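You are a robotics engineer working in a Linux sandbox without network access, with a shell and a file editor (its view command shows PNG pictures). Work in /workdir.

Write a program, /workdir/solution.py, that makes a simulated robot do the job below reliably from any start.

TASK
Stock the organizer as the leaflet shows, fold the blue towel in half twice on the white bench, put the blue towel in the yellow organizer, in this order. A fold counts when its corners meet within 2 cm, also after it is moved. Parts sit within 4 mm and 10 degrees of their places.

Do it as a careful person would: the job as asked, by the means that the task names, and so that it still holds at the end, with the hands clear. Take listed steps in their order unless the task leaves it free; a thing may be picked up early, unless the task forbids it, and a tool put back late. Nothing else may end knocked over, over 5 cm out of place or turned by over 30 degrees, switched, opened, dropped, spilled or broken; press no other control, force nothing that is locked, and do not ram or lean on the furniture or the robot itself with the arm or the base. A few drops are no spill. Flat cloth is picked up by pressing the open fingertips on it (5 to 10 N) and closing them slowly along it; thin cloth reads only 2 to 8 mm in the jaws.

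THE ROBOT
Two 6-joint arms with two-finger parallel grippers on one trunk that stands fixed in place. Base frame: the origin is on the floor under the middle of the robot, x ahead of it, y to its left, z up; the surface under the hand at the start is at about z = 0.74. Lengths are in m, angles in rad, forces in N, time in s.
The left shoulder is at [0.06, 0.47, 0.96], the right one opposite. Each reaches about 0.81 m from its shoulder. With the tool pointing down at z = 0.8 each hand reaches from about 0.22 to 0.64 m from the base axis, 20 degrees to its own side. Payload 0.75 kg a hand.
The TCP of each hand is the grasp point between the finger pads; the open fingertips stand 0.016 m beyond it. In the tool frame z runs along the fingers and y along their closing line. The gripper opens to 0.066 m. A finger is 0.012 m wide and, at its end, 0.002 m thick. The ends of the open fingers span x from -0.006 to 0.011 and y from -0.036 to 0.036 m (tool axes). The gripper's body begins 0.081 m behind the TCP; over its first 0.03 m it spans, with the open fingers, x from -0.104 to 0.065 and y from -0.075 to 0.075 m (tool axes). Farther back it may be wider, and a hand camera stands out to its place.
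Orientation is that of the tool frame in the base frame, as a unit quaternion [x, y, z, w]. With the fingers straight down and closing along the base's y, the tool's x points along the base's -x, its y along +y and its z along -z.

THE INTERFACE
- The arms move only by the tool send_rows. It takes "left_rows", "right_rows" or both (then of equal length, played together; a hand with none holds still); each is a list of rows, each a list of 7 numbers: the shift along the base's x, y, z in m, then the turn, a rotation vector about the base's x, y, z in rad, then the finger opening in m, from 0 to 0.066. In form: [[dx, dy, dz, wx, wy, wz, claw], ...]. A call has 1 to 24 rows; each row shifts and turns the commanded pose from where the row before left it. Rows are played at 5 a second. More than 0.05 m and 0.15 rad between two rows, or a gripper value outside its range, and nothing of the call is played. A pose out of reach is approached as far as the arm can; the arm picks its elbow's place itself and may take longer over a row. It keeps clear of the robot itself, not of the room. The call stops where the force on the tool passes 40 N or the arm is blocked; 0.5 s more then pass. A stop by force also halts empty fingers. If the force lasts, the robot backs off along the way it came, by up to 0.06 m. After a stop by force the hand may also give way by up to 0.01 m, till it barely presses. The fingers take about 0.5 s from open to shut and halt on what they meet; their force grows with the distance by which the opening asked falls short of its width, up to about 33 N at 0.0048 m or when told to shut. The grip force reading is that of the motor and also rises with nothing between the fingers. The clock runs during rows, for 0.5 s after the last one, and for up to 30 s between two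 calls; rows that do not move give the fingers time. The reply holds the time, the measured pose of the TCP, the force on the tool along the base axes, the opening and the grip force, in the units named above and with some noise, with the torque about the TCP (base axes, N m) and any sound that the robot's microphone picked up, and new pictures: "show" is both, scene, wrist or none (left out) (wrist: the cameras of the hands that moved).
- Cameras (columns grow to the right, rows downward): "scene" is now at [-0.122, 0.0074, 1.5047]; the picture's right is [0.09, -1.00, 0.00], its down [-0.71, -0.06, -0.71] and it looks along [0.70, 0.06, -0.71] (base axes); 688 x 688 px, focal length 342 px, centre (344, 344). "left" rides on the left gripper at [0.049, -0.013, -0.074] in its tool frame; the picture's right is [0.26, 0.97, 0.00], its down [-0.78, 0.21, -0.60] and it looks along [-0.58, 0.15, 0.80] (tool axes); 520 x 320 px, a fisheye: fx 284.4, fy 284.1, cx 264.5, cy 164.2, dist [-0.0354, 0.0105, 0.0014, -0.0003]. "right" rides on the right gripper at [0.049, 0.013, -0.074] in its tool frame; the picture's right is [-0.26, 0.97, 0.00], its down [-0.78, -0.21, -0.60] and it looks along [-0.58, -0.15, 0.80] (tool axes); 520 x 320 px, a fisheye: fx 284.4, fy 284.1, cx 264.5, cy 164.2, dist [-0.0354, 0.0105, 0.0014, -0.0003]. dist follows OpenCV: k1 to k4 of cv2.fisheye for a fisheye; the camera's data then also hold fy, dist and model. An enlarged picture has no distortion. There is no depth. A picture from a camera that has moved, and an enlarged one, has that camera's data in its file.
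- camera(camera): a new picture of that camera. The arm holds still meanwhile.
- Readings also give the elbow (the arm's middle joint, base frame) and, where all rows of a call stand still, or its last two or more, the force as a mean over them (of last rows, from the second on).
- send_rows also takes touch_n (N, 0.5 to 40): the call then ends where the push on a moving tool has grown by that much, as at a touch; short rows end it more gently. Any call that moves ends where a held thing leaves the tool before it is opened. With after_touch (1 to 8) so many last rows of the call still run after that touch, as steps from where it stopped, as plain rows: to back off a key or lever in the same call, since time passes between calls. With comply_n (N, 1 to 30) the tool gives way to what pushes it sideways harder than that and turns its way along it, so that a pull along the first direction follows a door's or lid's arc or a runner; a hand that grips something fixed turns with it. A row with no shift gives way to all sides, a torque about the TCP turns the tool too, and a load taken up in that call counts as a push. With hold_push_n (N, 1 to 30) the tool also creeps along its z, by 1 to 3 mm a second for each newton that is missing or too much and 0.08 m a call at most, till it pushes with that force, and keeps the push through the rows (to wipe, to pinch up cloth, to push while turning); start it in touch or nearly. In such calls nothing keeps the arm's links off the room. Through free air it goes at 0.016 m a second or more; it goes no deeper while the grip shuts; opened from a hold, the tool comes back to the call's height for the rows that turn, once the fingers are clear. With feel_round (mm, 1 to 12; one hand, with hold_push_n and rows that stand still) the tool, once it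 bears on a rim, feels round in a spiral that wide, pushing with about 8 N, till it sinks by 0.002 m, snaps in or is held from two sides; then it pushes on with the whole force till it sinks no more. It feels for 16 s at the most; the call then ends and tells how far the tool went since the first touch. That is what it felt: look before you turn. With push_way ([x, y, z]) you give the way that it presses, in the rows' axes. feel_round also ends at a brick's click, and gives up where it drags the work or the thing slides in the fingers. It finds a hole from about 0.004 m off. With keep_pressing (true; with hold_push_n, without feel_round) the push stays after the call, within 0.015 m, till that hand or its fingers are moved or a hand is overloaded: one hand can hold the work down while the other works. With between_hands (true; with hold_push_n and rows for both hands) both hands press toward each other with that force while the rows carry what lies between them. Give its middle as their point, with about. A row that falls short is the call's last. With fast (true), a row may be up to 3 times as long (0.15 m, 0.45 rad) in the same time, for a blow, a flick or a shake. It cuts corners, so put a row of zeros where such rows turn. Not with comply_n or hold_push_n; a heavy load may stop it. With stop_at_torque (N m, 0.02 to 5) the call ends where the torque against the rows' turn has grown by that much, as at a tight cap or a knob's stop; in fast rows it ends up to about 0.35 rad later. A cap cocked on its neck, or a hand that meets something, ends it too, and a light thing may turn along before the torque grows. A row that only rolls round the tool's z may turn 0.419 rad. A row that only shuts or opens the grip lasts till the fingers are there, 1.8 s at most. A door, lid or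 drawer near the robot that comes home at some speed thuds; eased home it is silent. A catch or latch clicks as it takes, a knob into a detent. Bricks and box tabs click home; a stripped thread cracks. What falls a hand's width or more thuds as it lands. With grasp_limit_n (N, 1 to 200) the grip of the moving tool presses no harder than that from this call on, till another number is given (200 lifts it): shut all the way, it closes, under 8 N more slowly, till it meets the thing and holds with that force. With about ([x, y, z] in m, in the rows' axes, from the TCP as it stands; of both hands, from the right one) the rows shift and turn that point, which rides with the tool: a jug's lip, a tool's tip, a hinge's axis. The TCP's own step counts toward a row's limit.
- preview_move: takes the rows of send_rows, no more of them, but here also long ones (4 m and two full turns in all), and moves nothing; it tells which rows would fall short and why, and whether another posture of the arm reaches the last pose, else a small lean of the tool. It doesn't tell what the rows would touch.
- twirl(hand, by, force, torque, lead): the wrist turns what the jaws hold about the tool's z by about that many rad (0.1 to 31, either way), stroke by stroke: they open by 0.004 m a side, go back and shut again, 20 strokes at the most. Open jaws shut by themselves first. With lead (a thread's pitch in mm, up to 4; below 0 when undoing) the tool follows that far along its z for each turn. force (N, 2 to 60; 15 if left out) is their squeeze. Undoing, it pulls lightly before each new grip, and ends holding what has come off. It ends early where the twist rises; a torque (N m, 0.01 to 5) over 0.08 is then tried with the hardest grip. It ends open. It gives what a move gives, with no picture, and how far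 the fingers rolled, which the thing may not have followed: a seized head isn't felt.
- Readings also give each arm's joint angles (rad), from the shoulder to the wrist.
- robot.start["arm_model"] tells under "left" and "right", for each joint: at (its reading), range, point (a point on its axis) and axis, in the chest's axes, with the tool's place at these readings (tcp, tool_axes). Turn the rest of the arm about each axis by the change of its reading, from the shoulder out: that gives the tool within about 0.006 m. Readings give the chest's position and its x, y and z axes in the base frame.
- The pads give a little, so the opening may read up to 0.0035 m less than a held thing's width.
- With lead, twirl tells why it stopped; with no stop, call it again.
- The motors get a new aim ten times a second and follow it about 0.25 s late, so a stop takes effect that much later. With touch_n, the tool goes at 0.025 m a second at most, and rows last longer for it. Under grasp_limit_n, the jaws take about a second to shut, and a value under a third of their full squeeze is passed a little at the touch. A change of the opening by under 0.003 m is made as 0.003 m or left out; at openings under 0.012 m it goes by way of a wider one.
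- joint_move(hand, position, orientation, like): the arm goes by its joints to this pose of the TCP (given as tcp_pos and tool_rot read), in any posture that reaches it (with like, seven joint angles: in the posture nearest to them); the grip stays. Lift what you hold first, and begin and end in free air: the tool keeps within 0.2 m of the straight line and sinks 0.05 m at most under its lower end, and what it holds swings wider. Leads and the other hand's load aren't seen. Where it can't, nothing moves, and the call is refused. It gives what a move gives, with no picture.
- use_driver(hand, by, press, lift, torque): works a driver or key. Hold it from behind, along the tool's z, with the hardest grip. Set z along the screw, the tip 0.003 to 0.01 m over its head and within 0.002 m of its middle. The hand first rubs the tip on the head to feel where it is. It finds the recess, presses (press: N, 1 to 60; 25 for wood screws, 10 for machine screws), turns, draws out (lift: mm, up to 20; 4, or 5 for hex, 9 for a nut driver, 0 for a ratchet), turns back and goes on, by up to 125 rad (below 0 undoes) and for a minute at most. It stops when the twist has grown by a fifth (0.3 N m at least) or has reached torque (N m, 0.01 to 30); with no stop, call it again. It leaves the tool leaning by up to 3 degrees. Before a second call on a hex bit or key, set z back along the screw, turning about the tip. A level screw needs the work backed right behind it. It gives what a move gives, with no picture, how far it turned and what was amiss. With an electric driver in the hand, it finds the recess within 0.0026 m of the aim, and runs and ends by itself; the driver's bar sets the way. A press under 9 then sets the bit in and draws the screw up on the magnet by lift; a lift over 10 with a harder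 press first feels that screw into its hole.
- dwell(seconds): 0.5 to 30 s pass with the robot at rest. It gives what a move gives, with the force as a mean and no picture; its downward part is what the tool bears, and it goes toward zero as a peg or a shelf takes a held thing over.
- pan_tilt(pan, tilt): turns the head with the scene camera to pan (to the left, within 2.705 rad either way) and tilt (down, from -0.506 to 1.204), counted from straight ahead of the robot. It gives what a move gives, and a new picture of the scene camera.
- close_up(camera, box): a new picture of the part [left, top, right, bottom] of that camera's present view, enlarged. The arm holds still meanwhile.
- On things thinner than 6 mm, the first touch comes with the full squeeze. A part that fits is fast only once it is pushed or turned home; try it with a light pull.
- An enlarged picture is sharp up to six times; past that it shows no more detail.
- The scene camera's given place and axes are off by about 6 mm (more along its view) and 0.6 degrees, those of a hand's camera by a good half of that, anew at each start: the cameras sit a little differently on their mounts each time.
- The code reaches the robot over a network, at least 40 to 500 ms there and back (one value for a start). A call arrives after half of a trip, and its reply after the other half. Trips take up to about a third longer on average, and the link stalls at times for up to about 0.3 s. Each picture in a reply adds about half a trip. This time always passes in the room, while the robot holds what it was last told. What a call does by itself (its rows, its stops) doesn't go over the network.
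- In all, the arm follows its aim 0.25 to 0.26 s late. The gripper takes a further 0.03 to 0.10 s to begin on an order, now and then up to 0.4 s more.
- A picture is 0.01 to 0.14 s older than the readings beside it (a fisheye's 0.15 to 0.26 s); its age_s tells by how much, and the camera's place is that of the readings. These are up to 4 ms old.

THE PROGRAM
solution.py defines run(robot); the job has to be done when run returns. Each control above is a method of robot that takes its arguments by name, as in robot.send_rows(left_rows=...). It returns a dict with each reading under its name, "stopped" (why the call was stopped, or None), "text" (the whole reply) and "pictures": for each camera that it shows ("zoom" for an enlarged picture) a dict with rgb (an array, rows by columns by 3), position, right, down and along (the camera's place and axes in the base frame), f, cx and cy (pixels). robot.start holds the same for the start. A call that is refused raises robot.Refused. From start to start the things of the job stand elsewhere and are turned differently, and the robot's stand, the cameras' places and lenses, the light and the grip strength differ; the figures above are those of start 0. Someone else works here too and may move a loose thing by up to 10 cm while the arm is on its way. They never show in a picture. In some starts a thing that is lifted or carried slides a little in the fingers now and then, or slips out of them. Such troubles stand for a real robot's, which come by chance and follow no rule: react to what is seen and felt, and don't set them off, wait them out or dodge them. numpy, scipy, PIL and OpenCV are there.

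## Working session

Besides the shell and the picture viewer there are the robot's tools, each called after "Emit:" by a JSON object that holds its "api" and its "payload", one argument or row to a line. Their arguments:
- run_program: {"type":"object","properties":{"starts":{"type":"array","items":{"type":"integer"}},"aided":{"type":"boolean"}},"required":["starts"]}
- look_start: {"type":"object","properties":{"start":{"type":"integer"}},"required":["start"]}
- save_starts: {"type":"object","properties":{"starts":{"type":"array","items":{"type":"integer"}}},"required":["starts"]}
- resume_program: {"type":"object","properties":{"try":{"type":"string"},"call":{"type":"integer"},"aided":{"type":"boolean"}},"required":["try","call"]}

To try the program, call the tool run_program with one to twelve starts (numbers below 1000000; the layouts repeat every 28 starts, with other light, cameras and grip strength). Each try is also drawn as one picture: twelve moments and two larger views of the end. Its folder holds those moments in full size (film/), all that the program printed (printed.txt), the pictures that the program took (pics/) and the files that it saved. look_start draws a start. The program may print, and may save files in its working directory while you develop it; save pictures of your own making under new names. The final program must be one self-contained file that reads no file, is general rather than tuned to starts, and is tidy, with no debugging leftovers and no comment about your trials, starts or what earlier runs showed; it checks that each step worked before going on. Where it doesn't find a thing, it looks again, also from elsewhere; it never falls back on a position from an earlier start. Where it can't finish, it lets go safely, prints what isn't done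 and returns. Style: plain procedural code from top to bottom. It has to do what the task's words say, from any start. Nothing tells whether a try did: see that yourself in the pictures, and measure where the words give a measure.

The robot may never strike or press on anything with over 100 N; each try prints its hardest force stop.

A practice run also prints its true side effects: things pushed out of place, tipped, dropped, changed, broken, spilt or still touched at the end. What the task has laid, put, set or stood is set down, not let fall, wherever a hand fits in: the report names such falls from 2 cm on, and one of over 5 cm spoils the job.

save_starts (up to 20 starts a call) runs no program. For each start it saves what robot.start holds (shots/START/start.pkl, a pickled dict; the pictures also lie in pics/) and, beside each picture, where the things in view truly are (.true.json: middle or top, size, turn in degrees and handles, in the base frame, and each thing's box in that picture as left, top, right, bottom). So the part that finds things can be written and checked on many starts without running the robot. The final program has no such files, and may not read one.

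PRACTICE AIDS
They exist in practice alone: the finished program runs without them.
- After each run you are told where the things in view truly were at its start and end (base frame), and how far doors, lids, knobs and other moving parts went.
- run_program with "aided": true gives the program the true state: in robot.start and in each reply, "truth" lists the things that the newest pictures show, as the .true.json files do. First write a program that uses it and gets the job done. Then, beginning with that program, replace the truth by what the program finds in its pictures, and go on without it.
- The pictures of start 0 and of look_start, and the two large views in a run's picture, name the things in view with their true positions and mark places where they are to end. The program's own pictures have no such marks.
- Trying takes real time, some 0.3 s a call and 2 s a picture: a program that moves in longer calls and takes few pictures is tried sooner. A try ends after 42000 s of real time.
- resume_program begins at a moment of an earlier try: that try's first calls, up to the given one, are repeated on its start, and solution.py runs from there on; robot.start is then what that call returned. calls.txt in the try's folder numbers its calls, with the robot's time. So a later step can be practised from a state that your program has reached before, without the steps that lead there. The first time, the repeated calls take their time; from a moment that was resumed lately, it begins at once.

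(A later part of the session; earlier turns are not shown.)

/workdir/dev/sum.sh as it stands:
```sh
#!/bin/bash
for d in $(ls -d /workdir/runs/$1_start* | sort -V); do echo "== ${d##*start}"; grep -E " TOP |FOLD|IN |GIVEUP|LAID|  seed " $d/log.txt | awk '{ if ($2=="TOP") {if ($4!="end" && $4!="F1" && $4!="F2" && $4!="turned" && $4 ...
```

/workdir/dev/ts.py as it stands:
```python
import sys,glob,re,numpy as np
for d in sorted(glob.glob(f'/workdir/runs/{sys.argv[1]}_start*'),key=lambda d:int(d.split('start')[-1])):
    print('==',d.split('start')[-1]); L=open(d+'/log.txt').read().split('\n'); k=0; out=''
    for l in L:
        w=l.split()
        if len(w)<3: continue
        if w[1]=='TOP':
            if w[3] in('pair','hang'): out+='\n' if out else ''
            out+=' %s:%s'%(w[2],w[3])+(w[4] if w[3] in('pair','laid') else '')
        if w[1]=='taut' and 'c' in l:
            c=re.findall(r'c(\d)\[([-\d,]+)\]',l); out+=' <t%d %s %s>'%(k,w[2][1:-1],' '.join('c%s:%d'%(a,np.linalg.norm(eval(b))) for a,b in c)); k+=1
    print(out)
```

Emit:
{"api": "run_program", "payload": {
  "starts": [1,4,6,8,9,11,13,15,20,21,24,26],
  "aided": true
}}

```text
start 1: the program ran to its end; ended at 1260 s after 650 calls; force stops 0; side effects: shop towel is still touched; picture: runs/123_start1/film.png
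truly, at the start (base frame, m): yellow organizer middle [0.446, -0.05, 0.755], turned -85.0 degrees; brass pipe nipple middle [0.336, -0.472, 0.759], turned 51.0 degrees; brass pipe nipple middle [0.516, -0.472, 0.765], turned -138.0 degrees; brass pipe nipple middle [0.331, -0.346, 0.772], turned -148.0 degrees; brass pipe nipple middle [0.554, -0.382, 0.778], turned -109.0 degrees; brass pipe nipple middle [0.467, -0.331, 0.784], turned -79.0 degrees; brass pipe nipple middle [0.523, -0.337, 0.791], turned -104.0 degrees; black pipe nipple middle [0.323, -0.417, 0.759], turned 140.0 degrees; black pipe nipple middle [0.461, -0.405, 0.765], turned -107.0 degrees; black pipe nipple middle [0.614, -0.409, 0.772], turned -130.0 degrees; black pipe nipple middle [0.602, -0.286, 0.778], turned -171.0 degrees; black pipe nipple middle [0.404, -0.255, 0.784], turned 164.0 degrees; black pipe nipple middle [0.399, -0.379, 0.791], turned -154.0 degrees; blue towel middle [0.504, 0.28, 0.757], its own corners [[0.467, 0.289, 0.741], [0.41, 0.219, 0.771], [0.48, 0.223, 0.769], [0.613, 0.371, 0.741]], 29% lying open; white bench top [0.595, 0.115, 0.74], turned -90.0 degrees; yellow organizer top [0.501, -0.045, 0.744], turned -85.0 degrees
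truly, at the end (base frame, m): yellow organizer middle [0.464, -0.229, 0.755], turned -84.0 degrees; brass pipe nipple middle [0.336, -0.472, 0.759], turned 51.0 degrees; brass pipe nipple middle [0.516, -0.472, 0.765], turned -138.0 degrees; brass pipe nipple middle [0.335, -0.383, 0.772], turned -147.0 degrees; brass pipe nipple middle [0.554, -0.382, 0.778], turned -109.0 degrees; brass pipe nipple middle [0.471, -0.368, 0.784], turned -81.0 degrees; brass pipe nipple middle [0.525, -0.362, 0.791], turned -105.0 degrees; black pipe nipple middle [0.323, -0.417, 0.759], turned 140.0 degrees; black pipe nipple middle [0.614, -0.409, 0.772], turned -130.0 degrees; black pipe nipple middle [0.611, -0.356, 0.778], turned -174.0 degrees; black pipe nipple middle [0.42, -0.376, 0.784], turned 172.0 degrees; black pipe nipple middle [0.396, -0.385, 0.791], turned -159.0 degrees; blue towel middle [0.4, 0.087, 0.742], its own corners [[0.256, 0.17, 0.742], [0.545, 0.164, 0.748], [0.55, 0.161, 0.741], [0.258, 0.17, 0.741]], 50% lying open; yellow organizer top [0.519, -0.224, 0.744], turned -84.0 degrees; leaflet middle [0.778, -0.191, 0.873], turned -98.0 degrees

start 4: the program ran to its end; ended at 1291 s after 660 calls; force stops 2, the hardest at 43 N; side effects: none; picture: runs/123_start4/film.png
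truly, at the start (base frame, m): yellow organizer middle [0.461, -0.116, 0.755], turned -77.0 degrees; brass pipe nipple middle [0.355, -0.426, 0.759], turned -150.0 degrees; brass pipe nipple middle [0.473, -0.485, 0.765], turned -69.0 degrees; brass pipe nipple middle [0.483, -0.543, 0.772], turned 27.0 degrees; brass pipe nipple middle [0.467, -0.326, 0.778], turned -135.0 degrees; brass pipe nipple middle [0.417, -0.4, 0.784], turned -84.0 degrees; brass pipe nipple middle [0.46, -0.404, 0.791], turned -114.0 degrees; black pipe nipple middle [0.606, -0.369, 0.759], turned -52.0 degrees; black pipe nipple middle [0.307, -0.377, 0.765], turned 61.0 degrees; black pipe nipple middle [0.297, -0.431, 0.772], turned -125.0 degrees; black pipe nipple middle [0.533, -0.572, 0.778], turned -158.0 degrees; black pipe nipple middle [0.301, -0.547, 0.784], turned -127.0 degrees; black pipe nipple middle [0.285, -0.485, 0.791], turned -60.0 degrees; blue towel middle [0.546, 0.248, 0.757], its own corners [[0.511, 0.255, 0.741], [0.455, 0.204, 0.759], [0.48, 0.204, 0.758], [0.665, 0.303, 0.741]], 30% lying open; white bench top [0.595, 0.015, 0.74], turned -90.0 degrees; yellow organizer top [0.515, -0.103, 0.744], turned -77.0 degrees
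truly, at the end (base frame, m): yellow organizer middle [0.469, -0.216, 0.755], turned -88.0 degrees; brass pipe nipple middle [0.355, -0.426, 0.759], turned -150.0 degrees; brass pipe nipple middle [0.473, -0.485, 0.765], turned -69.0 degrees; brass pipe nipple middle [0.483, -0.543, 0.772], turned 27.0 degrees; brass pipe nipple middle [0.465, -0.354, 0.778], turned -124.0 degrees; brass pipe nipple middle [0.417, -0.4, 0.784], turned -84.0 degrees; brass pipe nipple middle [0.46, -0.404, 0.791], turned -114.0 degrees; black pipe nipple middle [0.606, -0.369, 0.759], turned -52.0 degrees; black pipe nipple middle [0.307, -0.377, 0.765], turned 61.0 degrees; black pipe nipple middle [0.297, -0.431, 0.772], turned -125.0 degrees; black pipe nipple middle [0.533, -0.572, 0.778], turned -158.0 degrees; black pipe nipple middle [0.301, -0.547, 0.784], turned -127.0 degrees; black pipe nipple middle [0.285, -0.485, 0.791], turned -60.0 degrees; blue towel middle [0.53, -0.214, 0.749], its own corners [[0.602, -0.137, 0.758], [0.601, -0.144, 0.747], [0.605, -0.141, 0.745], [0.602, -0.14, 0.759]], 26% lying open; yellow organizer top [0.524, -0.214, 0.744], turned -88.0 degrees

start 6: the program ran to its end; ended at 1261 s after 608 calls; force stops 2, the hardest at 40 N; side effects: shop towel is still touched; picture: runs/123_start6/film.png
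truly, at the start (base frame, m): yellow organizer middle [0.545, 0.011, 0.755], turned 4.0 degrees; brass pipe nipple middle [0.48, -0.306, 0.759], turned -107.0 degrees; brass pipe nipple middle [0.571, -0.476, 0.765], turned 33.0 degrees; brass pipe nipple middle [0.42, -0.244, 0.772], turned 158.0 degrees; brass pipe nipple middle [0.664, -0.391, 0.778], turned -115.0 degrees; brass pipe nipple middle [0.544, -0.302, 0.784], turned -59.0 degrees; brass pipe nipple middle [0.573, -0.247, 0.791], turned -77.0 degrees; black pipe nipple middle [0.694, -0.209, 0.759], turned 169.0 degrees; black pipe nipple middle [0.39, -0.454, 0.765], turned 31.0 degrees; black pipe nipple middle [0.612, -0.393, 0.772], turned -93.0 degrees; black pipe nipple middle [0.657, -0.459, 0.778], turned -100.0 degrees; black pipe nipple middle [0.497, -0.37, 0.784], turned 50.0 degrees; black pipe nipple middle [0.487, -0.462, 0.791], turned -159.0 degrees; blue towel middle [0.6, 0.361, 0.758], its own corners [[0.577, 0.347, 0.741], [0.552, 0.28, 0.76], [0.653, 0.236, 0.741], [0.686, 0.464, 0.741]], 31% lying open; white bench top [0.695, 0.115, 0.74], turned -90.0 degrees; yellow organizer top [0.541, 0.066, 0.744], turned 4.0 degrees
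truly, at the end (base frame, m): yellow organizer middle [0.572, -0.221, 0.755], turned 9.0 degrees; brass pipe nipple middle [0.487, -0.413, 0.759], turned -137.0 degrees; brass pipe nipple middle [0.571, -0.476, 0.765], turned 33.0 degrees; brass pipe nipple middle [0.42, -0.244, 0.772], turned 158.0 degrees; brass pipe nipple middle [0.664, -0.391, 0.778], turned -115.0 degrees; brass pipe nipple middle [0.561, -0.4, 0.784], turned -65.0 degrees; brass pipe nipple middle [0.596, -0.395, 0.791], turned -69.0 degrees; black pipe nipple middle [0.723, -0.376, 0.759], turned 163.0 degrees; black pipe nipple middle [0.39, -0.454, 0.765], turned 31.0 degrees; black pipe nipple middle [0.618, -0.403, 0.772], turned -86.0 degrees; black pipe nipple middle [0.657, -0.459, 0.778], turned -100.0 degrees; black pipe nipple middle [0.511, -0.411, 0.784], turned 66.0 degrees; black pipe nipple middle [0.487, -0.462, 0.791], turned -159.0 degrees; blue towel middle [0.377, 0.164, 0.978], its own corners [[0.464, 0.172, 0.838], [0.412, 0.291, 1.088], [0.394, 0.146, 0.862], [0.374, 0.009, 1.102]], 29% lying open; white bench top [0.695, 0.115, 0.74], turned -90.0 degrees; yellow organizer top [0.563, -0.167, 0.744], turned 9.0 degrees

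start 8: the program ran to its end; ended at 1137 s after 598 calls; force stops 1, the hardest at 40 N; side effects: none; picture: runs/123_start8/film.png
truly, at the start (base frame, m): yellow organizer middle [0.463, 0.069, 0.755], turned -90.0 degrees; brass pipe nipple middle [0.351, -0.344, 0.759], turned -5.0 degrees; brass pipe nipple middle [0.392, -0.268, 0.765], turned 15.0 degrees; brass pipe nipple middle [0.575, -0.324, 0.772], turned -14.0 degrees; brass pipe nipple middle [0.585, -0.185, 0.778], turned -59.0 degrees; brass pipe nipple middle [0.66, -0.266, 0.784], turned -92.0 degrees; brass pipe nipple middle [0.402, -0.135, 0.791], turned -70.0 degrees; black pipe nipple middle [0.542, -0.383, 0.759], turned -26.0 degrees; black pipe nipple middle [0.44, -0.207, 0.765], turned 59.0 degrees; black pipe nipple middle [0.319, -0.215, 0.772], turned -148.0 degrees; black pipe nipple middle [0.31, -0.29, 0.778], turned -125.0 degrees; black pipe nipple middle [0.387, -0.215, 0.784], turned 111.0 degrees; black pipe nipple middle [0.578, -0.233, 0.791], turned -139.0 degrees; blue towel middle [0.55, 0.379, 0.755], its own corners [[0.518, 0.353, 0.741], [0.513, 0.286, 0.771], [0.61, 0.261, 0.741], [0.599, 0.508, 0.741]], 34% lying open; white bench top [0.595, 0.215, 0.74], turned -90.0 degrees; yellow organizer top [0.518, 0.069, 0.744], turned -90.0 degrees
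truly, at the end (base frame, m): yellow organizer middle [0.47, -0.227, 0.755], turned -89.0 degrees; brass pipe nipple middle [0.399, -0.367, 0.765], turned 10.0 degrees; brass pipe nipple middle [0.574, -0.389, 0.772], turned -15.0 degrees; brass pipe nipple middle [0.66, -0.266, 0.784], turned -92.0 degrees; brass pipe nipple middle [0.419, -0.367, 0.791], turned -76.0 degrees; black pipe nipple middle [0.542, -0.383, 0.759], turned -26.0 degrees; black pipe nipple middle [0.443, -0.369, 0.765], turned 56.0 degrees; black pipe nipple middle [0.328, -0.371, 0.772], turned -144.0 degrees; black pipe nipple middle [0.294, -0.339, 0.778], turned -159.0 degrees; black pipe nipple middle [0.375, -0.37, 0.784], turned 87.0 degrees; black pipe nipple middle [0.578, -0.366, 0.791], turned -172.0 degrees; blue towel middle [0.535, -0.229, 0.749], its own corners [[0.601, -0.146, 0.746], [0.606, -0.147, 0.757], [0.631, -0.199, 0.745], [0.601, -0.154, 0.745]], 28% lying open; white bench top [0.595, 0.215, 0.74], turned -90.0 degrees; yellow organizer top [0.525, -0.226, 0.744], turned -89.0 degrees; hose cap middle [0.31, -0.68, 0.748], turned -90.0 degrees; hose cap middle [0.4, -0.675, 0.748], turned -90.0 degrees

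start 9: the program ran to its end; ended at 1260 s after 606 calls; force stops 4, the hardest at 40 N; side effects: shop towel is still touched; picture: runs/123_start9/film.png
truly, at the start (base frame, m): yellow organizer middle [0.57, 0.001, 0.755], turned -18.0 degrees; brass pipe nipple middle [0.788, -0.383, 0.759], turned -65.0 degrees; brass pipe nipple middle [0.569, -0.362, 0.765], turned 12.0 degrees; brass pipe nipple middle [0.57, -0.409, 0.772], turned -169.0 degrees; brass pipe nipple middle [0.44, -0.252, 0.778], turned 138.0 degrees; brass pipe nipple middle [0.658, -0.392, 0.784], turned -126.0 degrees; brass pipe nipple middle [0.497, -0.302, 0.791], turned -124.0 degrees; black pipe nipple middle [0.505, -0.496, 0.759], turned -163.0 degrees; black pipe nipple middle [0.493, -0.236, 0.765], turned 21.0 degrees; black pipe nipple middle [0.426, -0.348, 0.772], turned -81.0 degrees; black pipe nipple middle [0.725, -0.25, 0.778], turned 43.0 degrees; black pipe nipple middle [0.658, -0.45, 0.784], turned 101.0 degrees; black pipe nipple middle [0.617, -0.306, 0.791], turned -48.0 degrees; blue towel middle [0.629, 0.343, 0.758], its own corners [[0.595, 0.339, 0.741], [0.569, 0.258, 0.757], [0.699, 0.232, 0.741], [0.683, 0.446, 0.741]], 30% lying open; white bench top [0.695, 0.115, 0.74], turned -90.0 degrees; yellow organizer top [0.588, 0.053, 0.744], turned -18.0 degrees
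truly, at the end (base frame, m): yellow organizer middle [0.528, -0.267, 0.755], turned 7.0 degrees; brass pipe nipple middle [0.584, -0.44, 0.765], turned -4.0 degrees; brass pipe nipple middle [0.567, -0.452, 0.772], turned 166.0 degrees; brass pipe nipple middle [0.454, -0.457, 0.778], turned 117.0 degrees; brass pipe nipple middle [0.665, -0.43, 0.784], turned -133.0 degrees; brass pipe nipple middle [0.514, -0.45, 0.791], turned -129.0 degrees; black pipe nipple middle [0.488, -0.455, 0.765], turned -27.0 degrees; black pipe nipple middle [0.429, -0.463, 0.772], turned -108.0 degrees; black pipe nipple middle [0.725, -0.25, 0.778], turned 43.0 degrees; blue towel middle [0.492, 0.067, 0.744], its own corners [[0.62, 0.143, 0.748], [0.372, 0.149, 0.741], [0.365, 0.145, 0.741], [0.616, 0.142, 0.746]], 45% lying open; white bench top [0.695, 0.115, 0.74], turned -90.0 degrees; yellow organizer top [0.522, -0.212, 0.744], turned 7.0 degrees; leaflet middle [0.888, -0.129, 0.873], turned -90.0 degrees

start 11: the program ran to its end; ended at 1263 s after 624 calls; force stops 0; side effects: shop towel is still touched; picture: runs/123_start11/film.png
truly, at the start (base frame, m): yellow organizer middle [0.529, -0.024, 0.755], turned -97.0 degrees; brass pipe nipple middle [0.59, -0.448, 0.759], turned 131.0 degrees; brass pipe nipple middle [0.344, -0.416, 0.765], turned -9.0 degrees; brass pipe nipple middle [0.327, -0.223, 0.772], turned -149.0 degrees; brass pipe nipple middle [0.49, -0.37, 0.778], turned 60.0 degrees; brass pipe nipple middle [0.499, -0.225, 0.784], turned -122.0 degrees; brass pipe nipple middle [0.434, -0.226, 0.791], turned -60.0 degrees; black pipe nipple middle [0.369, -0.309, 0.759], turned 32.0 degrees; black pipe nipple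 middle [0.61, -0.264, 0.765], turned -135.0 degrees; black pipe nipple middle [0.598, -0.327, 0.772], turned -179.0 degrees; black pipe nipple middle [0.531, -0.28, 0.778], turned -40.0 degrees; black pipe nipple middle [0.708, -0.269, 0.784], turned 95.0 degrees; black pipe nipple middle [0.419, -0.365, 0.791], turned 169.0 degrees; blue towel middle [0.582, 0.362, 0.758], its own corners [[0.538, 0.357, 0.741], [0.504, 0.295, 0.76], [0.518, 0.305, 0.762], [0.681, 0.437, 0.741]], 28% lying open; white bench top [0.645, 0.165, 0.74], turned -90.0 degrees; yellow organizer top [0.584, -0.031, 0.744], turned -97.0 degrees
truly, at the end (base frame, m): yellow organizer middle [0.527, -0.23, 0.755], turned -85.0 degrees; black pipe nipple middle [0.624, -0.363, 0.765], turned -146.0 degrees; black pipe nipple middle [0.71, -0.27, 0.784], turned 97.0 degrees; blue towel middle [0.256, 0.138, 0.936], its own corners [[0.222, 0.283, 1.07], [0.236, 0.012, 1.065], [0.281, 0.0, 0.778], [0.215, 0.267, 0.779]], 13% lying open; white bench top [0.645, 0.165, 0.74], turned -90.0 degrees; yellow organizer top [0.582, -0.225, 0.744], turned -85.0 degrees

start 13: the program ran to its end; ended at 1199 s after 603 calls; force stops 1, the hardest at 40 N; side effects: shop towel on the floor; picture: runs/123_start13/film.png
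truly, at the start (base frame, m): yellow organizer middle [0.549, 0.05, 0.755], turned -84.0 degrees; brass pipe nipple middle [0.365, -0.392, 0.759], turned 3.0 degrees; brass pipe nipple middle [0.513, -0.13, 0.765], turned 133.0 degrees; brass pipe nipple middle [0.49, -0.4, 0.772], turned 91.0 degrees; brass pipe nipple middle [0.671, -0.443, 0.778], turned -31.0 degrees; brass pipe nipple middle [0.747, -0.384, 0.784], turned -51.0 degrees; brass pipe nipple middle [0.493, -0.27, 0.791], turned -124.0 degrees; black pipe nipple middle [0.406, -0.346, 0.759], turned -92.0 degrees; black pipe nipple middle [0.545, -0.246, 0.765], turned -73.0 degrees; black pipe nipple middle [0.44, -0.393, 0.772], turned 69.0 degrees; black pipe nipple middle [0.525, -0.454, 0.778], turned -175.0 degrees; black pipe nipple middle [0.716, -0.496, 0.784], turned 145.0 degrees; black pipe nipple middle [0.569, -0.393, 0.791], turned 28.0 degrees; blue towel middle [0.618, 0.348, 0.758], its own corners [[0.585, 0.332, 0.741], [0.546, 0.269, 0.761], [0.642, 0.233, 0.741], [0.716, 0.42, 0.741]], 31% lying open; white bench top [0.695, 0.115, 0.74], turned -90.0 degrees; yellow organizer top [0.604, 0.056, 0.744], turned -84.0 degrees
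truly, at the end (base frame, m): yellow organizer middle [0.591, -0.258, 0.755], turned -71.0 degrees; brass pipe nipple middle [0.557, -0.415, 0.765], turned 97.0 degrees; brass pipe nipple middle [0.671, -0.443, 0.778], turned -31.0 degrees; brass pipe nipple middle [0.747, -0.384, 0.784], turned -51.0 degrees; brass pipe nipple middle [0.53, -0.424, 0.791], turned -145.0 degrees; black pipe nipple middle [0.406, -0.346, 0.759], turned -92.0 degrees; black pipe nipple middle [0.593, -0.406, 0.765], turned -88.0 degrees; black pipe nipple middle [0.44, -0.396, 0.772], turned 64.0 degrees; black pipe nipple middle [0.716, -0.496, 0.784], turned 145.0 degrees; black pipe nipple middle [0.577, -0.427, 0.791], turned 24.0 degrees; blue towel middle [0.303, -0.032, 0.014], its own corners [[0.322, -0.096, 0.017], [0.297, -0.182, 0.023], [0.304, 0.091, 0.001], [0.43, 0.047, 0.011]], 36% lying open; yellow organizer top [0.643, -0.24, 0.744], turned -71.0 degrees

start 15: the program ran to its end; ended at 1262 s after 677 calls; force stops 0; side effects: shop towel is still touched; picture: runs/123_start15/film.png
truly, at the start (base frame, m): yellow organizer middle [0.47, -0.014, 0.755], turned -75.0 degrees; brass pipe nipple middle [0.551, -0.303, 0.759], turned 6.0 degrees; brass pipe nipple middle [0.296, -0.345, 0.765], turned -129.0 degrees; brass pipe nipple middle [0.457, -0.378, 0.772], turned 15.0 degrees; brass pipe nipple middle [0.376, -0.32, 0.778], turned -40.0 degrees; brass pipe nipple middle [0.66, -0.29, 0.784], turned -51.0 degrees; brass pipe nipple middle [0.487, -0.333, 0.791], turned -114.0 degrees; black pipe nipple middle [0.443, -0.446, 0.759], turned 166.0 degrees; black pipe nipple middle [0.578, -0.24, 0.765], turned -18.0 degrees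; black pipe nipple middle [0.651, -0.384, 0.772], turned -66.0 degrees; black pipe nipple middle [0.5, -0.488, 0.778], turned 127.0 degrees; black pipe nipple middle [0.388, -0.419, 0.784], turned -115.0 degrees; black pipe nipple middle [0.446, -0.235, 0.791], turned -35.0 degrees; blue towel middle [0.494, 0.263, 0.758], its own corners [[0.47, 0.256, 0.741], [0.446, 0.191, 0.76], [0.535, 0.14, 0.741], [0.565, 0.403, 0.741]], 34% lying open; white bench top [0.595, 0.115, 0.74], turned -90.0 degrees; yellow organizer top [0.523, 0.0, 0.744], turned -75.0 degrees
truly, at the end (base frame, m): yellow organizer middle [0.507, -0.235, 0.755], turned -82.0 degrees; brass pipe nipple middle [0.56, -0.367, 0.759], turned 1.0 degrees; brass pipe nipple middle [0.454, -0.402, 0.772], turned 6.0 degrees; brass pipe nipple middle [0.387, -0.392, 0.778], turned -46.0 degrees; black pipe nipple middle [0.443, -0.446, 0.759], turned 166.0 degrees; black pipe nipple middle [0.595, -0.365, 0.765], turned -18.0 degrees; black pipe nipple middle [0.651, -0.384, 0.772], turned -66.0 degrees; black pipe nipple middle [0.388, -0.419, 0.784], turned -115.0 degrees; black pipe nipple middle [0.468, -0.383, 0.791], turned -30.0 degrees; blue towel middle [0.363, 0.094, 0.744], its own corners [[0.298, 0.171, 0.743], [0.297, 0.174, 0.751], [0.293, 0.175, 0.755], [0.298, 0.17, 0.741]], 25% lying open; white bench top [0.595, 0.115, 0.74], turned -90.0 degrees; yellow organizer top [0.562, -0.227, 0.744], turned -82.0 degrees; leaflet middle [0.807, -0.163, 0.873], turned -91.0 degrees

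start 20: the program ran to its end; ended at 1261 s after 714 calls; force stops 1, the hardest at 40 N; side effects: shop towel is still touched; picture: runs/123_start20/film.png
truly, at the start (base frame, m): yellow organizer middle [0.528, -0.062, 0.755], turned -108.0 degrees; brass pipe nipple middle [0.7, -0.284, 0.759], turned -23.0 degrees; brass pipe nipple middle [0.623, -0.521, 0.765], turned -169.0 degrees; brass pipe nipple middle [0.366, -0.451, 0.772], turned -152.0 degrees; brass pipe nipple middle [0.64, -0.463, 0.778], turned -77.0 degrees; brass pipe nipple middle [0.44, -0.47, 0.784], turned -124.0 degrees; brass pipe nipple middle [0.4, -0.306, 0.791], turned -71.0 degrees; black pipe nipple middle [0.578, -0.41, 0.759], turned -61.0 degrees; black pipe nipple middle [0.617, -0.296, 0.765], turned 142.0 degrees; black pipe nipple middle [0.423, -0.402, 0.772], turned 28.0 degrees; black pipe nipple middle [0.478, -0.412, 0.778], turned 140.0 degrees; black pipe nipple middle [0.705, -0.344, 0.784], turned -27.0 degrees; black pipe nipple middle [0.474, -0.338, 0.791], turned -88.0 degrees; blue towel middle [0.533, 0.317, 0.758], its own corners [[0.507, 0.297, 0.741], [0.494, 0.219, 0.761], [0.514, 0.234, 0.759], [0.599, 0.449, 0.741]], 29% lying open; white bench top [0.645, 0.065, 0.74], turned -90.0 degrees; yellow organizer top [0.58, -0.079, 0.744], turned -108.0 degrees
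truly, at the end (base frame, m): yellow organizer middle [0.493, -0.237, 0.755], turned -97.0 degrees; brass pipe nipple middle [0.7, -0.284, 0.759], turned -23.0 degrees; brass pipe nipple middle [0.623, -0.521, 0.765], turned -169.0 degrees; brass pipe nipple middle [0.366, -0.451, 0.772], turned -152.0 degrees; brass pipe nipple middle [0.64, -0.463, 0.778], turned -77.0 degrees; brass pipe nipple middle [0.44, -0.47, 0.784], turned -124.0 degrees; brass pipe nipple middle [0.394, -0.365, 0.791], turned -75.0 degrees; black pipe nipple middle [0.578, -0.41, 0.759], turned -61.0 degrees; black pipe nipple middle [0.608, -0.392, 0.765], turned 123.0 degrees; black pipe nipple middle [0.423, -0.402, 0.772], turned 28.0 degrees; black pipe nipple middle [0.705, -0.344, 0.784], turned -27.0 degrees; black pipe nipple middle [0.472, -0.377, 0.791], turned -89.0 degrees; blue towel middle [0.355, 0.114, 1.019], its own corners [[0.384, 0.156, 0.844], [0.342, 0.259, 1.072], [0.342, -0.011, 0.995], [0.308, 0.068, 1.006]], 15% lying open; white bench top [0.645, 0.065, 0.74], turned -90.0 degrees; yellow organizer top [0.548, -0.243, 0.744], turned -97.0 degrees

start 21: the program ran to its end; ended at 1260 s after 673 calls; force stops 3, the hardest at 40 N; side effects: nip brass on the floor; picture: runs/123_start21/film.png
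truly, at the start (base frame, m): yellow organizer middle [0.551, 0.069, 0.755], turned -87.0 degrees; brass pipe nipple middle [0.459, -0.17, 0.759], turned 138.0 degrees; brass pipe nipple middle [0.537, -0.349, 0.765], turned 120.0 degrees; brass pipe nipple middle [0.504, -0.218, 0.772], turned 123.0 degrees; brass pipe nipple middle [0.396, -0.277, 0.778], turned 5.0 degrees; brass pipe nipple middle [0.624, -0.3, 0.784], turned -90.0 degrees; brass pipe nipple middle [0.6, -0.208, 0.791], turned -80.0 degrees; black pipe nipple middle [0.713, -0.266, 0.759], turned 172.0 degrees; black pipe nipple middle [0.656, -0.213, 0.765], turned -73.0 degrees; black pipe nipple middle [0.634, -0.15, 0.772], turned 49.0 degrees; black pipe nipple middle [0.603, -0.356, 0.778], turned -128.0 degrees; black pipe nipple middle [0.496, -0.281, 0.784], turned -35.0 degrees; black pipe nipple middle [0.436, -0.335, 0.791], turned 64.0 degrees; blue towel middle [0.541, 0.403, 0.767], its own corners [[0.524, 0.402, 0.741], [0.476, 0.335, 0.762], [0.484, 0.338, 0.763], [0.579, 0.498, 0.741]], 19% lying open; white bench top [0.695, 0.215, 0.74], turned -90.0 degrees; yellow organizer top [0.606, 0.073, 0.744], turned -87.0 degrees
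truly, at the end (base frame, m): yellow organizer middle [0.586, -0.265, 0.755], turned -64.0 degrees; brass pipe nipple middle [0.581, -0.421, 0.765], turned 128.0 degrees; brass pipe nipple middle [0.562, -0.431, 0.772], turned 124.0 degrees; brass pipe nipple middle [0.396, -0.277, 0.778], turned 5.0 degrees; brass pipe nipple middle [0.659, -0.383, 0.784], turned -98.0 degrees; brass pipe nipple middle [0.641, -0.392, 0.791], turned -120.0 degrees; black pipe nipple middle [0.739, -0.347, 0.759], turned 146.0 degrees; black pipe nipple middle [0.705, -0.363, 0.765], turned -74.0 degrees; black pipe nipple middle [0.682, -0.375, 0.772], turned 33.0 degrees; black pipe nipple middle [0.621, -0.405, 0.778], turned -148.0 degrees; black pipe nipple middle [0.54, -0.478, 0.755], turned -63.0 degrees; black pipe nipple middle [0.461, -0.429, 0.791], turned 37.0 degrees; blue towel middle [0.49, 0.112, 0.741], its own corners [[0.639, 0.271, 0.757], [0.656, -0.009, 0.751], [0.339, -0.051, 0.743], [0.332, 0.24, 0.71]], 96% lying open; white bench top [0.695, 0.215, 0.74], turned -90.0 degrees; yellow organizer top [0.635, -0.241, 0.744], turned -64.0 degrees; hose cap middle [0.41, -0.68, 0.748], turned -90.0 degrees

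start 24: the program ran to its end; ended at 1260 s after 655 calls; force stops 0; side effects: shop towel is still touched; picture: runs/123_start24/film.png
truly, at the start (base frame, m): yellow organizer middle [0.429, -0.008, 0.755], turned -86.0 degrees; brass pipe nipple middle [0.32, -0.368, 0.759], turned -78.0 degrees; brass pipe nipple middle [0.329, -0.413, 0.765], turned 70.0 degrees; brass pipe nipple middle [0.268, -0.325, 0.772], turned -122.0 degrees; brass pipe nipple middle [0.41, -0.272, 0.778], turned -138.0 degrees; brass pipe nipple middle [0.51, -0.363, 0.784], turned -56.0 degrees; brass pipe nipple middle [0.334, -0.273, 0.791], turned -104.0 degrees; black pipe nipple middle [0.356, -0.465, 0.759], turned -126.0 degrees; black pipe nipple middle [0.385, -0.405, 0.765], turned 13.0 degrees; black pipe nipple middle [0.411, -0.21, 0.772], turned 101.0 degrees; black pipe nipple middle [0.572, -0.377, 0.778], turned -107.0 degrees; black pipe nipple middle [0.294, -0.224, 0.784], turned -126.0 degrees; black pipe nipple middle [0.586, -0.214, 0.791], turned -108.0 degrees; blue towel middle [0.409, 0.237, 0.755], its own corners [[0.368, 0.234, 0.741], [0.315, 0.178, 0.764], [0.418, 0.12, 0.742], [0.54, 0.298, 0.741]], 35% lying open; white bench top [0.545, 0.065, 0.74], turned -90.0 degrees; yellow organizer top [0.484, -0.004, 0.744], turned -86.0 degrees
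truly, at the end (base frame, m): yellow organizer middle [0.439, -0.234, 0.755], turned -92.0 degrees; brass pipe nipple middle [0.315, -0.376, 0.759], turned -88.0 degrees; brass pipe nipple middle [0.26, -0.343, 0.772], turned -142.0 degrees; brass pipe nipple middle [0.397, -0.371, 0.778], turned -152.0 degrees; brass pipe nipple middle [0.509, -0.375, 0.784], turned -58.0 degrees; brass pipe nipple middle [0.335, -0.369, 0.791], turned -103.0 degrees; black pipe nipple middle [0.385, -0.405, 0.765], turned 13.0 degrees; black pipe nipple middle [0.421, -0.375, 0.772], turned 99.0 degrees; black pipe nipple middle [0.568, -0.383, 0.778], turned -114.0 degrees; black pipe nipple middle [0.29, -0.37, 0.784], turned -119.0 degrees; black pipe nipple middle [0.594, -0.381, 0.791], turned -107.0 degrees; blue towel middle [0.435, 0.167, 0.83], its own corners [[0.417, 0.027, 0.746], [0.442, 0.299, 0.773], [0.454, 0.315, 0.763], [0.437, 0.024, 0.746]], 7% lying open; white bench top [0.545, 0.065, 0.74], turned -90.0 degrees; leaflet middle [0.756, -0.209, 0.873], turned -93.0 degrees

start 26: the program ran to its end; ended at 1262 s after 693 calls; force stops 1, the hardest at 40 N; side effects: shop towel is still touched; picture: runs/123_start26/film.png
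truly, at the start (base frame, m): yellow organizer middle [0.471, -0.039, 0.755], turned -73.0 degrees; brass pipe nipple middle [0.607, -0.417, 0.759], turned 53.0 degrees; brass pipe nipple middle [0.547, -0.349, 0.765], turned 119.0 degrees; brass pipe nipple middle [0.544, -0.27, 0.772], turned 22.0 degrees; brass pipe nipple middle [0.391, -0.406, 0.778], turned -158.0 degrees; brass pipe nipple middle [0.553, -0.421, 0.784], turned -71.0 degrees; brass pipe nipple middle [0.501, -0.288, 0.791], turned -102.0 degrees; black pipe nipple middle [0.361, -0.276, 0.759], turned 28.0 degrees; black pipe nipple middle [0.312, -0.326, 0.765], turned 8.0 degrees; black pipe nipple middle [0.38, -0.465, 0.772], turned -180.0 degrees; black pipe nipple middle [0.467, -0.408, 0.778], turned 52.0 degrees; black pipe nipple middle [0.368, -0.345, 0.784], turned -178.0 degrees; black pipe nipple middle [0.634, -0.367, 0.791], turned 70.0 degrees; blue towel middle [0.507, 0.278, 0.757], its own corners [[0.472, 0.277, 0.741], [0.467, 0.192, 0.77], [0.558, 0.194, 0.741], [0.605, 0.395, 0.741]], 32% lying open; white bench top [0.595, 0.115, 0.74], turned -90.0 degrees; yellow organizer top [0.523, -0.022, 0.744], turned -73.0 degrees
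truly, at the end (base frame, m): yellow organizer middle [0.488, -0.22, 0.755], turned -89.0 degrees; brass pipe nipple middle [0.607, -0.417, 0.759], turned 53.0 degrees; brass pipe nipple middle [0.544, -0.358, 0.772], turned 18.0 degrees; brass pipe nipple middle [0.391, -0.406, 0.778], turned -158.0 degrees; brass pipe nipple middle [0.553, -0.421, 0.784], turned -71.0 degrees; black pipe nipple middle [0.352, -0.363, 0.759], turned 18.0 degrees; black pipe nipple middle [0.311, -0.326, 0.765], turned 8.0 degrees; black pipe nipple middle [0.467, -0.408, 0.778], turned 52.0 degrees; black pipe nipple middle [0.376, -0.374, 0.784], turned -164.0 degrees; black pipe nipple middle [0.634, -0.367, 0.791], turned 70.0 degrees; blue towel middle [0.395, 0.093, 0.743], its own corners [[0.277, 0.183, 0.746], [0.513, 0.179, 0.742], [0.52, 0.176, 0.741], [0.275, 0.179, 0.741]], 47% lying open; white bench top [0.595, 0.115, 0.74], turned -90.0 degrees; yellow organizer top [0.543, -0.22, 0.744], turned -89.0 degrees; leaflet middle [0.792, -0.157, 0.873], turned -92.0 degrees
```

```bash
cd /workdir; bash dev/sum.sh 123 | cut -c1-700; python3 dev/ts.py 123 | tail -30
```

```text
== 1
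0:drag0.00@25 1:drag0.18@62 2:pull0.48@111 3:pull0.00@128 4:pair0.42@133 5:laid@192 6:fold@202 L1-/[22] [F1 False] 8:pair0.62@247 9:laid@312 10:fold@324 L1-/[24] [F1 True] seed0.0502] seed0.0042] L2-/14 [F2 11 True] 14:staged@455 [IN True True 14] 16:hang0.00@484 18:hang0.03@516 20:hang0.00@554 26:hang0.12@698 31:hang0.00@824 34:laid@949 38:laid@1116 39:pull0.33@1139 40:pair0.96@1143 41:laid@1187 42:fold@1201 L1-/[9] [F1 True] [GIVEUP time limit ] 
== 4
0:drag0.00@25 1:pull0.26@72 2:pair0.20@76 3:laid@134 5:laid@201 6:pair0.86@213 7:laid@263 8:fold@278 L1-/[6] [F1 True] seed0.0498] seed0.0023] L2-/232 [F2 248 False] 12:hang0.00@401 15:laid@526 16:pair0.54@541 17:laid@590 18:fold@602 L1-/[11] [F1 True] seed0.0499] seed0.0033] L2-/151 [F2 156 False] 22:hang0.00@725 25:laid@853 26:pull0.00@879 27:fold@884 L1-/[9] [F1 True] seed0.0498] seed0.0044] L2-/101 [F2 100 False] 31:hang0.00@995 34:laid@1107 35:fold@1120 L1-/[13] [F1 True] seed0.0498] seed0.0041] L2-/14 [F2 15 True] 39:staged@1257 [IN True True 14] 
== 6
0:drag0.00@27 1:pair0.29@58 2:laid@117 3:pull0.00@143 4:fold@147 L1-/[11] [F1 True] seed0.0498] seed0.0038] L2-/91 [F2 92 False] 8:hang0.00@280 15:laid@532 16:pull0.00@556 17:hang0.00@559 20:laid@676 21:pull0.00@705 22:hang0.00@709 28:laid@937 33:hang0.00@1082 37:laid@1207 [GIVEUP time limit ] 
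== 8
0:drag0.00@40 1:pair0.34@82 2:laid@134 3:fold@150 L1-/[27] [F1 False] 5:pair0.48@193 6:laid@281 13:laid@504 14:pair0.83@515 15:laid@567 16:fold@579 L1-/[10] [F1 True] seed0.0497] seed0.0] seed0.0] 19:hang0.00@694 22:hang0.08@780 25:laid@883 27:laid@953 28:fold@968 L1-/[10] [F1 True] seed0.0502] seed0.0026] L2-/11 [F2 11 True] 32:staged@1102 [IN True False 60] 
== 9
0:drag0.00@29 1:pair0.38@71 2:laid@124 4:laid@197 5:pull0.00@225 6:pair0.88@229 7:laid@280 8:pull0.00@304 9:fold@308 L1-/[10] [F1 True] seed0.0502] seed0.0053] L2-/16 [F2 17 True] 13:staged@462 [IN True True 17] 15:hang0.00@493 17:hang0.00@531 20:laid@648 21:fold@662 L1-/[37] [F1 False] 23:pair0.75@700 24:laid@741 27:hang0.02@820 33:hang0.00@940 34:hang0.00@987 36:hang0.00@1021 39:laid@1134 40:fold@1149 L1-/[12] [F1 True] seed0.0503] seed0.0022] [GIVEUP time limit ] 
== 11
0:drag0.00@27 1:pair0.54@63 2:laid@112 6:laid@223 7:pull0.22@251 8:pair0.73@255 9:laid@311 10:fold@325 L1-/[7] [F1 True] seed0.0502] seed0.0034] L2-/13 [F2 13 True] 14:staged@476 [IN True True 12] 16:hang0.00@507 18:hang0.00@547 23:laid@747 25:laid@827 26:fold@841 L1-/[14] [F1 False] 28:pair0.83@882 29:laid@935 30:pair0.54@942 31:laid@994 32:fold@1006 L1-/[21] [F1 False] 34:hang0.24@1050 37:laid@1189 [GIVEUP time limit ] 
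== 13
0:drag0.00@55 1:pair0.24@92 2:laid@157 4:laid@232 5:hang0.00@245 8:laid@356 9:fold@369 L1-/[41] [F1 False] 11:pair0.54@416 12:laid@488 14:laid@555 17:laid@656 20:laid@764 22:hang0.28@818 25:laid@928 26:fold@943 L1-/[17] [F1 False] 28:pair0.66@988 29:laid@1066 [GIVEUP the towel not] 
== 15
0:drag0.00@37 1:pair0.47@71 2:laid@119 6:laid@224 7:pair0.68@235 8:laid@281 10:laid@320 11:pair0.19@336 12:laid@384 14:laid@430 15:fold@441 L1-/[24] [F1 True] seed0.0496] seed0.0024] L2-/27 [F2 27 True] 19:staged@569 21:staged@588 23:staged@608 25:staged@642 27:staged@662 [IN True False 28] 29:hang0.00@689 31:hang0.00@721 34:laid@834 35:fold@844 L1-/[13] [F1 True] seed0.0496] seed0.0024] L2-/38 [F2 38 False] 39:hang0.00@952 44:laid@1146 45:fold@1157 L1-/[16] [F1 True] seed0.0496] seed0.0044] L2-/15 [GIVEUP time limit ] 
== 20
0:drag0.00@25 1:pair0.31@57 2:laid@108 4:laid@153 5:pair0.30@165 6:laid@210 8:laid@255 9:fold@265 L1-/[8] [F1 True] seed0.0496] seed0.0038] L2-/23 [F2 24 False] 13:hang0.00@369 18:laid@550 21:laid@634 22:hang0.00@652 27:laid@794 30:laid@889 33:hang0.16@986 36:laid@1093 39:laid@1186 [GIVEUP time limit ] 
== 21
0:drag0.00@63 1:pair0.22@96 2:laid@142 6:laid@288 7:hang0.00@302 10:laid@400 12:laid@449 15:laid@554 16:fold@566 L1-/[9] [F1 True] seed0.0496] seed0.0035] L2-/34 [F2 36 False] 20:hang0.00@675 23:laid@776 24:pull0.00@798 25:fold@802 L1-/[5] [F1 True] seed0.0498] seed0.0042] L2-/12 [F2 12 True] 29:staged@930 [IN True True 13] 31:hang0.00@963 33:hang0.03@994 38:laid@1146 41:laid@1245 42:fold@1257 [GIVEUP time limit ] 
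== 24
0:pull0.15@41 1:pull0.28@58 2:pair0.68@63 3:laid@137 4:pair0.75@149 5:laid@198 7:laid@243 8:fold@259 L1-/[9] [F1 True] seed0.0498] seed0.0022] L2-/81 [F2 87 False] 12:hang0.00@378 15:laid@489 19:laid@601 20:pair0.33@614 21:laid@682 23:laid@749 24:fold@761 L1-/[16] [F1 True] seed0.0498] seed0.0027] L2-/27 [F2 36 False] 28:hang0.00@874 31:laid@975 32:pair0.95@991 37:laid@1224 38:fold@1236 [GIVEUP time limit ] 
== 26
0:drag0.00@38 1:pair0.31@71 2:laid@118 4:laid@184 7:laid@281 8:fold@292 L1-/[12] [F1 True] seed0.0502] seed0.0022] L2-/194 [F2 195 False] 12:hang0.00@411 15:laid@533 16:fold@544 L1-/[11] [F1 True] seed0.0502] seed0.0043] L2-/19 [F2 20 True] 20:staged@677 [IN True True 17] 22:hang0.00@704 25:laid@811 27:laid@889 28:fold@899 L1-/[28] [F1 False] 30:pair0.36@942 31:laid@987 34:hang0.00@1052 39:laid@1173 40:fold@1183 L1-/[9] [F1 True] [GIVEUP time limit ] 
 39:hang 40:end <t9 385 c3:23 c1:17> 41:end <t10 309 c1:313 c1:18> 42:end <t11 383 c3:33 c1:19> 43:end <t12 280 c0:4 c1:18> 44:laid294 45:fold 46:F1 47:turned
== 20
 0:drag
 1:pair0.31 <t0 267 c3:2 c2:26> 2:laid266 3:end <t1 282 c1:22 c2:22> 4:laid330
 5:pair0.30 <t2 320 c0:4 c3:14> 6:laid336 7:end <t3 271 c2:4 c3:11> 8:laid303 9:fold 10:F1 11:turned 12:F2
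 13:hang 14:end <t4 322 c0:35 c3:37> 15:end <t5 390 c3:373 c3:37> 16:end <t6 343 c0:3 c3:39> 17:end <t7 275 c1:1 c3:37> 18:laid122 19:end <t8 332 c1:1 c3:31> 20:end <t9 289 c0:5 c3:34> 21:laid154
 22:hang 23:end 24:end <t10 287 c3:107 c0:72> 25:end <t11 346 c2:72 c0:82> 26:end <t12 187 c1:22 c0:84> 27:laid206 28:end <t13 382 c1:23 c3:15> 29:end <t14 292 c0:3 c3:15> 30:laid131 31:end <t15 384 c0:2 c2:25> 32:end
 33:hang 34:end <t16 369 c0:22 c2:40> 35:end <t17 279 c3:19 c2:36> 36:laid133 37:end <t18 380 c3:17 c1:22> 38:end <t19 238 c0:5 c1:22> 39:laid112 40:end <t20 338 c0:6 c2:74> 41:end
== 21
 0:drag
 1:pair0.22 <t0 237 c0:5 c1:31> 2:laid253 3:end <t1 318 c2:33 c1:27> 4:end <t2 385 c3:18 c1:27> 5:end <t3 230 c0:14 c1:27> 6:laid289
 7:hang 8:end <t4 384 c0:18 c2:14> 9:end <t5 308 c1:18 c2:15> 10:laid278 11:end <t6 298 c3:42 c2:15> 12:laid198 13:end <t7 360 c3:53 c1:29> 14:end <t8 313 c0:3 c1:46> 15:laid302 16:fold 17:F1 18:turned 19:F2
 20:hang 21:end <t9 387 c2:31 c0:11> 22:end <t10 276 c1:21 c0:13> 23:laid292 24:pull 25:fold 26:F1 27:turned 28:F2 29:staged 30:T
 31:hang 32:end
 33:hang 34:end 35:end <t11 236 c1:32 c2:21> 36:end <t12 378 c0:90 c2:21> 37:end <t13 252 c3:13 c2:21> 38:laid205 39:end <t14 385 c3:14 c1:4> 40:end <t15 269 c0:17 c1:3> 41:laid296 42:fold
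== 24
 0:pull 1:pull
 2:pair0.68 <t0 301 c1:32 c2:11> 3:laid335
 4:pair0.75 <t1 316 c0:6 c3:10> 5:laid331 6:end <t2 257 c2:10 c3:12> 7:laid293 8:fold 9:F1 10:turned 11:F2
 12:hang 13:end <t3 382 c0:34 c2:56> 14:end <t4 299 c3:19 c2:32> 15:laid294 16:end 17:end <t5 385 c0:25 c2:62> 18:end <t6 309 c3:18 c2:55> 19:laid286
 20:pair0.33 <t7 200 c2:52 c1:21> 21:laid263 22:end <t8 244 c0:22 c1:21> 23:laid297 24:fold 25:F1 26:turned 27:F2
 28:hang 29:end <t9 387 c2:32 c0:27> 30:end <t10 245 c1:19 c0:27> 31:laid295
 32:pair0.95 <t11 316 c2:314 c3:17> 33:end <t12 384 c1:14 c3:20> 34:end 35:end <t13 388 c1:20 c3:20> 36:end <t14 270 c2:14 c3:19> 37:laid291 38:fold
== 26
 0:drag
 1:pair0.31 <t0 311 c3:3 c1:84> 2:laid209 <t1 381 c3:1 c1:86> 3:end <t2 178 c0:6 c1:88> 4:laid211 5:end <t3 389 c0:4 c2:13> 6:end <t4 274 c3:20 c2:15> 7:laid295 8:fold 9:F1 10:turned 11:F2
 12:hang 13:end <t5 385 c1:13 c3:5> 14:end <t6 273 c2:13 c3:6> 15:laid299 16:fold 17:F1 18:turned 19:F2 20:staged 21:T
 22:hang 23:end <t7 387 c2:6 c0:32> 24:end <t8 296 c3:2 c0:32> 25:laid328 26:end <t9 215 c1:36 c0:32> 27:laid294 28:fold 29:F1
 30:pair0.36 <t10 261 c2:31 c3:24> 31:laid184 32:end <t11 269 c2:31 c3:18> 33:end
 34:hang 35:end 36:end 37:end <t12 382 c1:15 c3:11> 38:end <t13 270 c2:9 c3:11> 39:laid300 40:fold 41:F1 42:turned
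```

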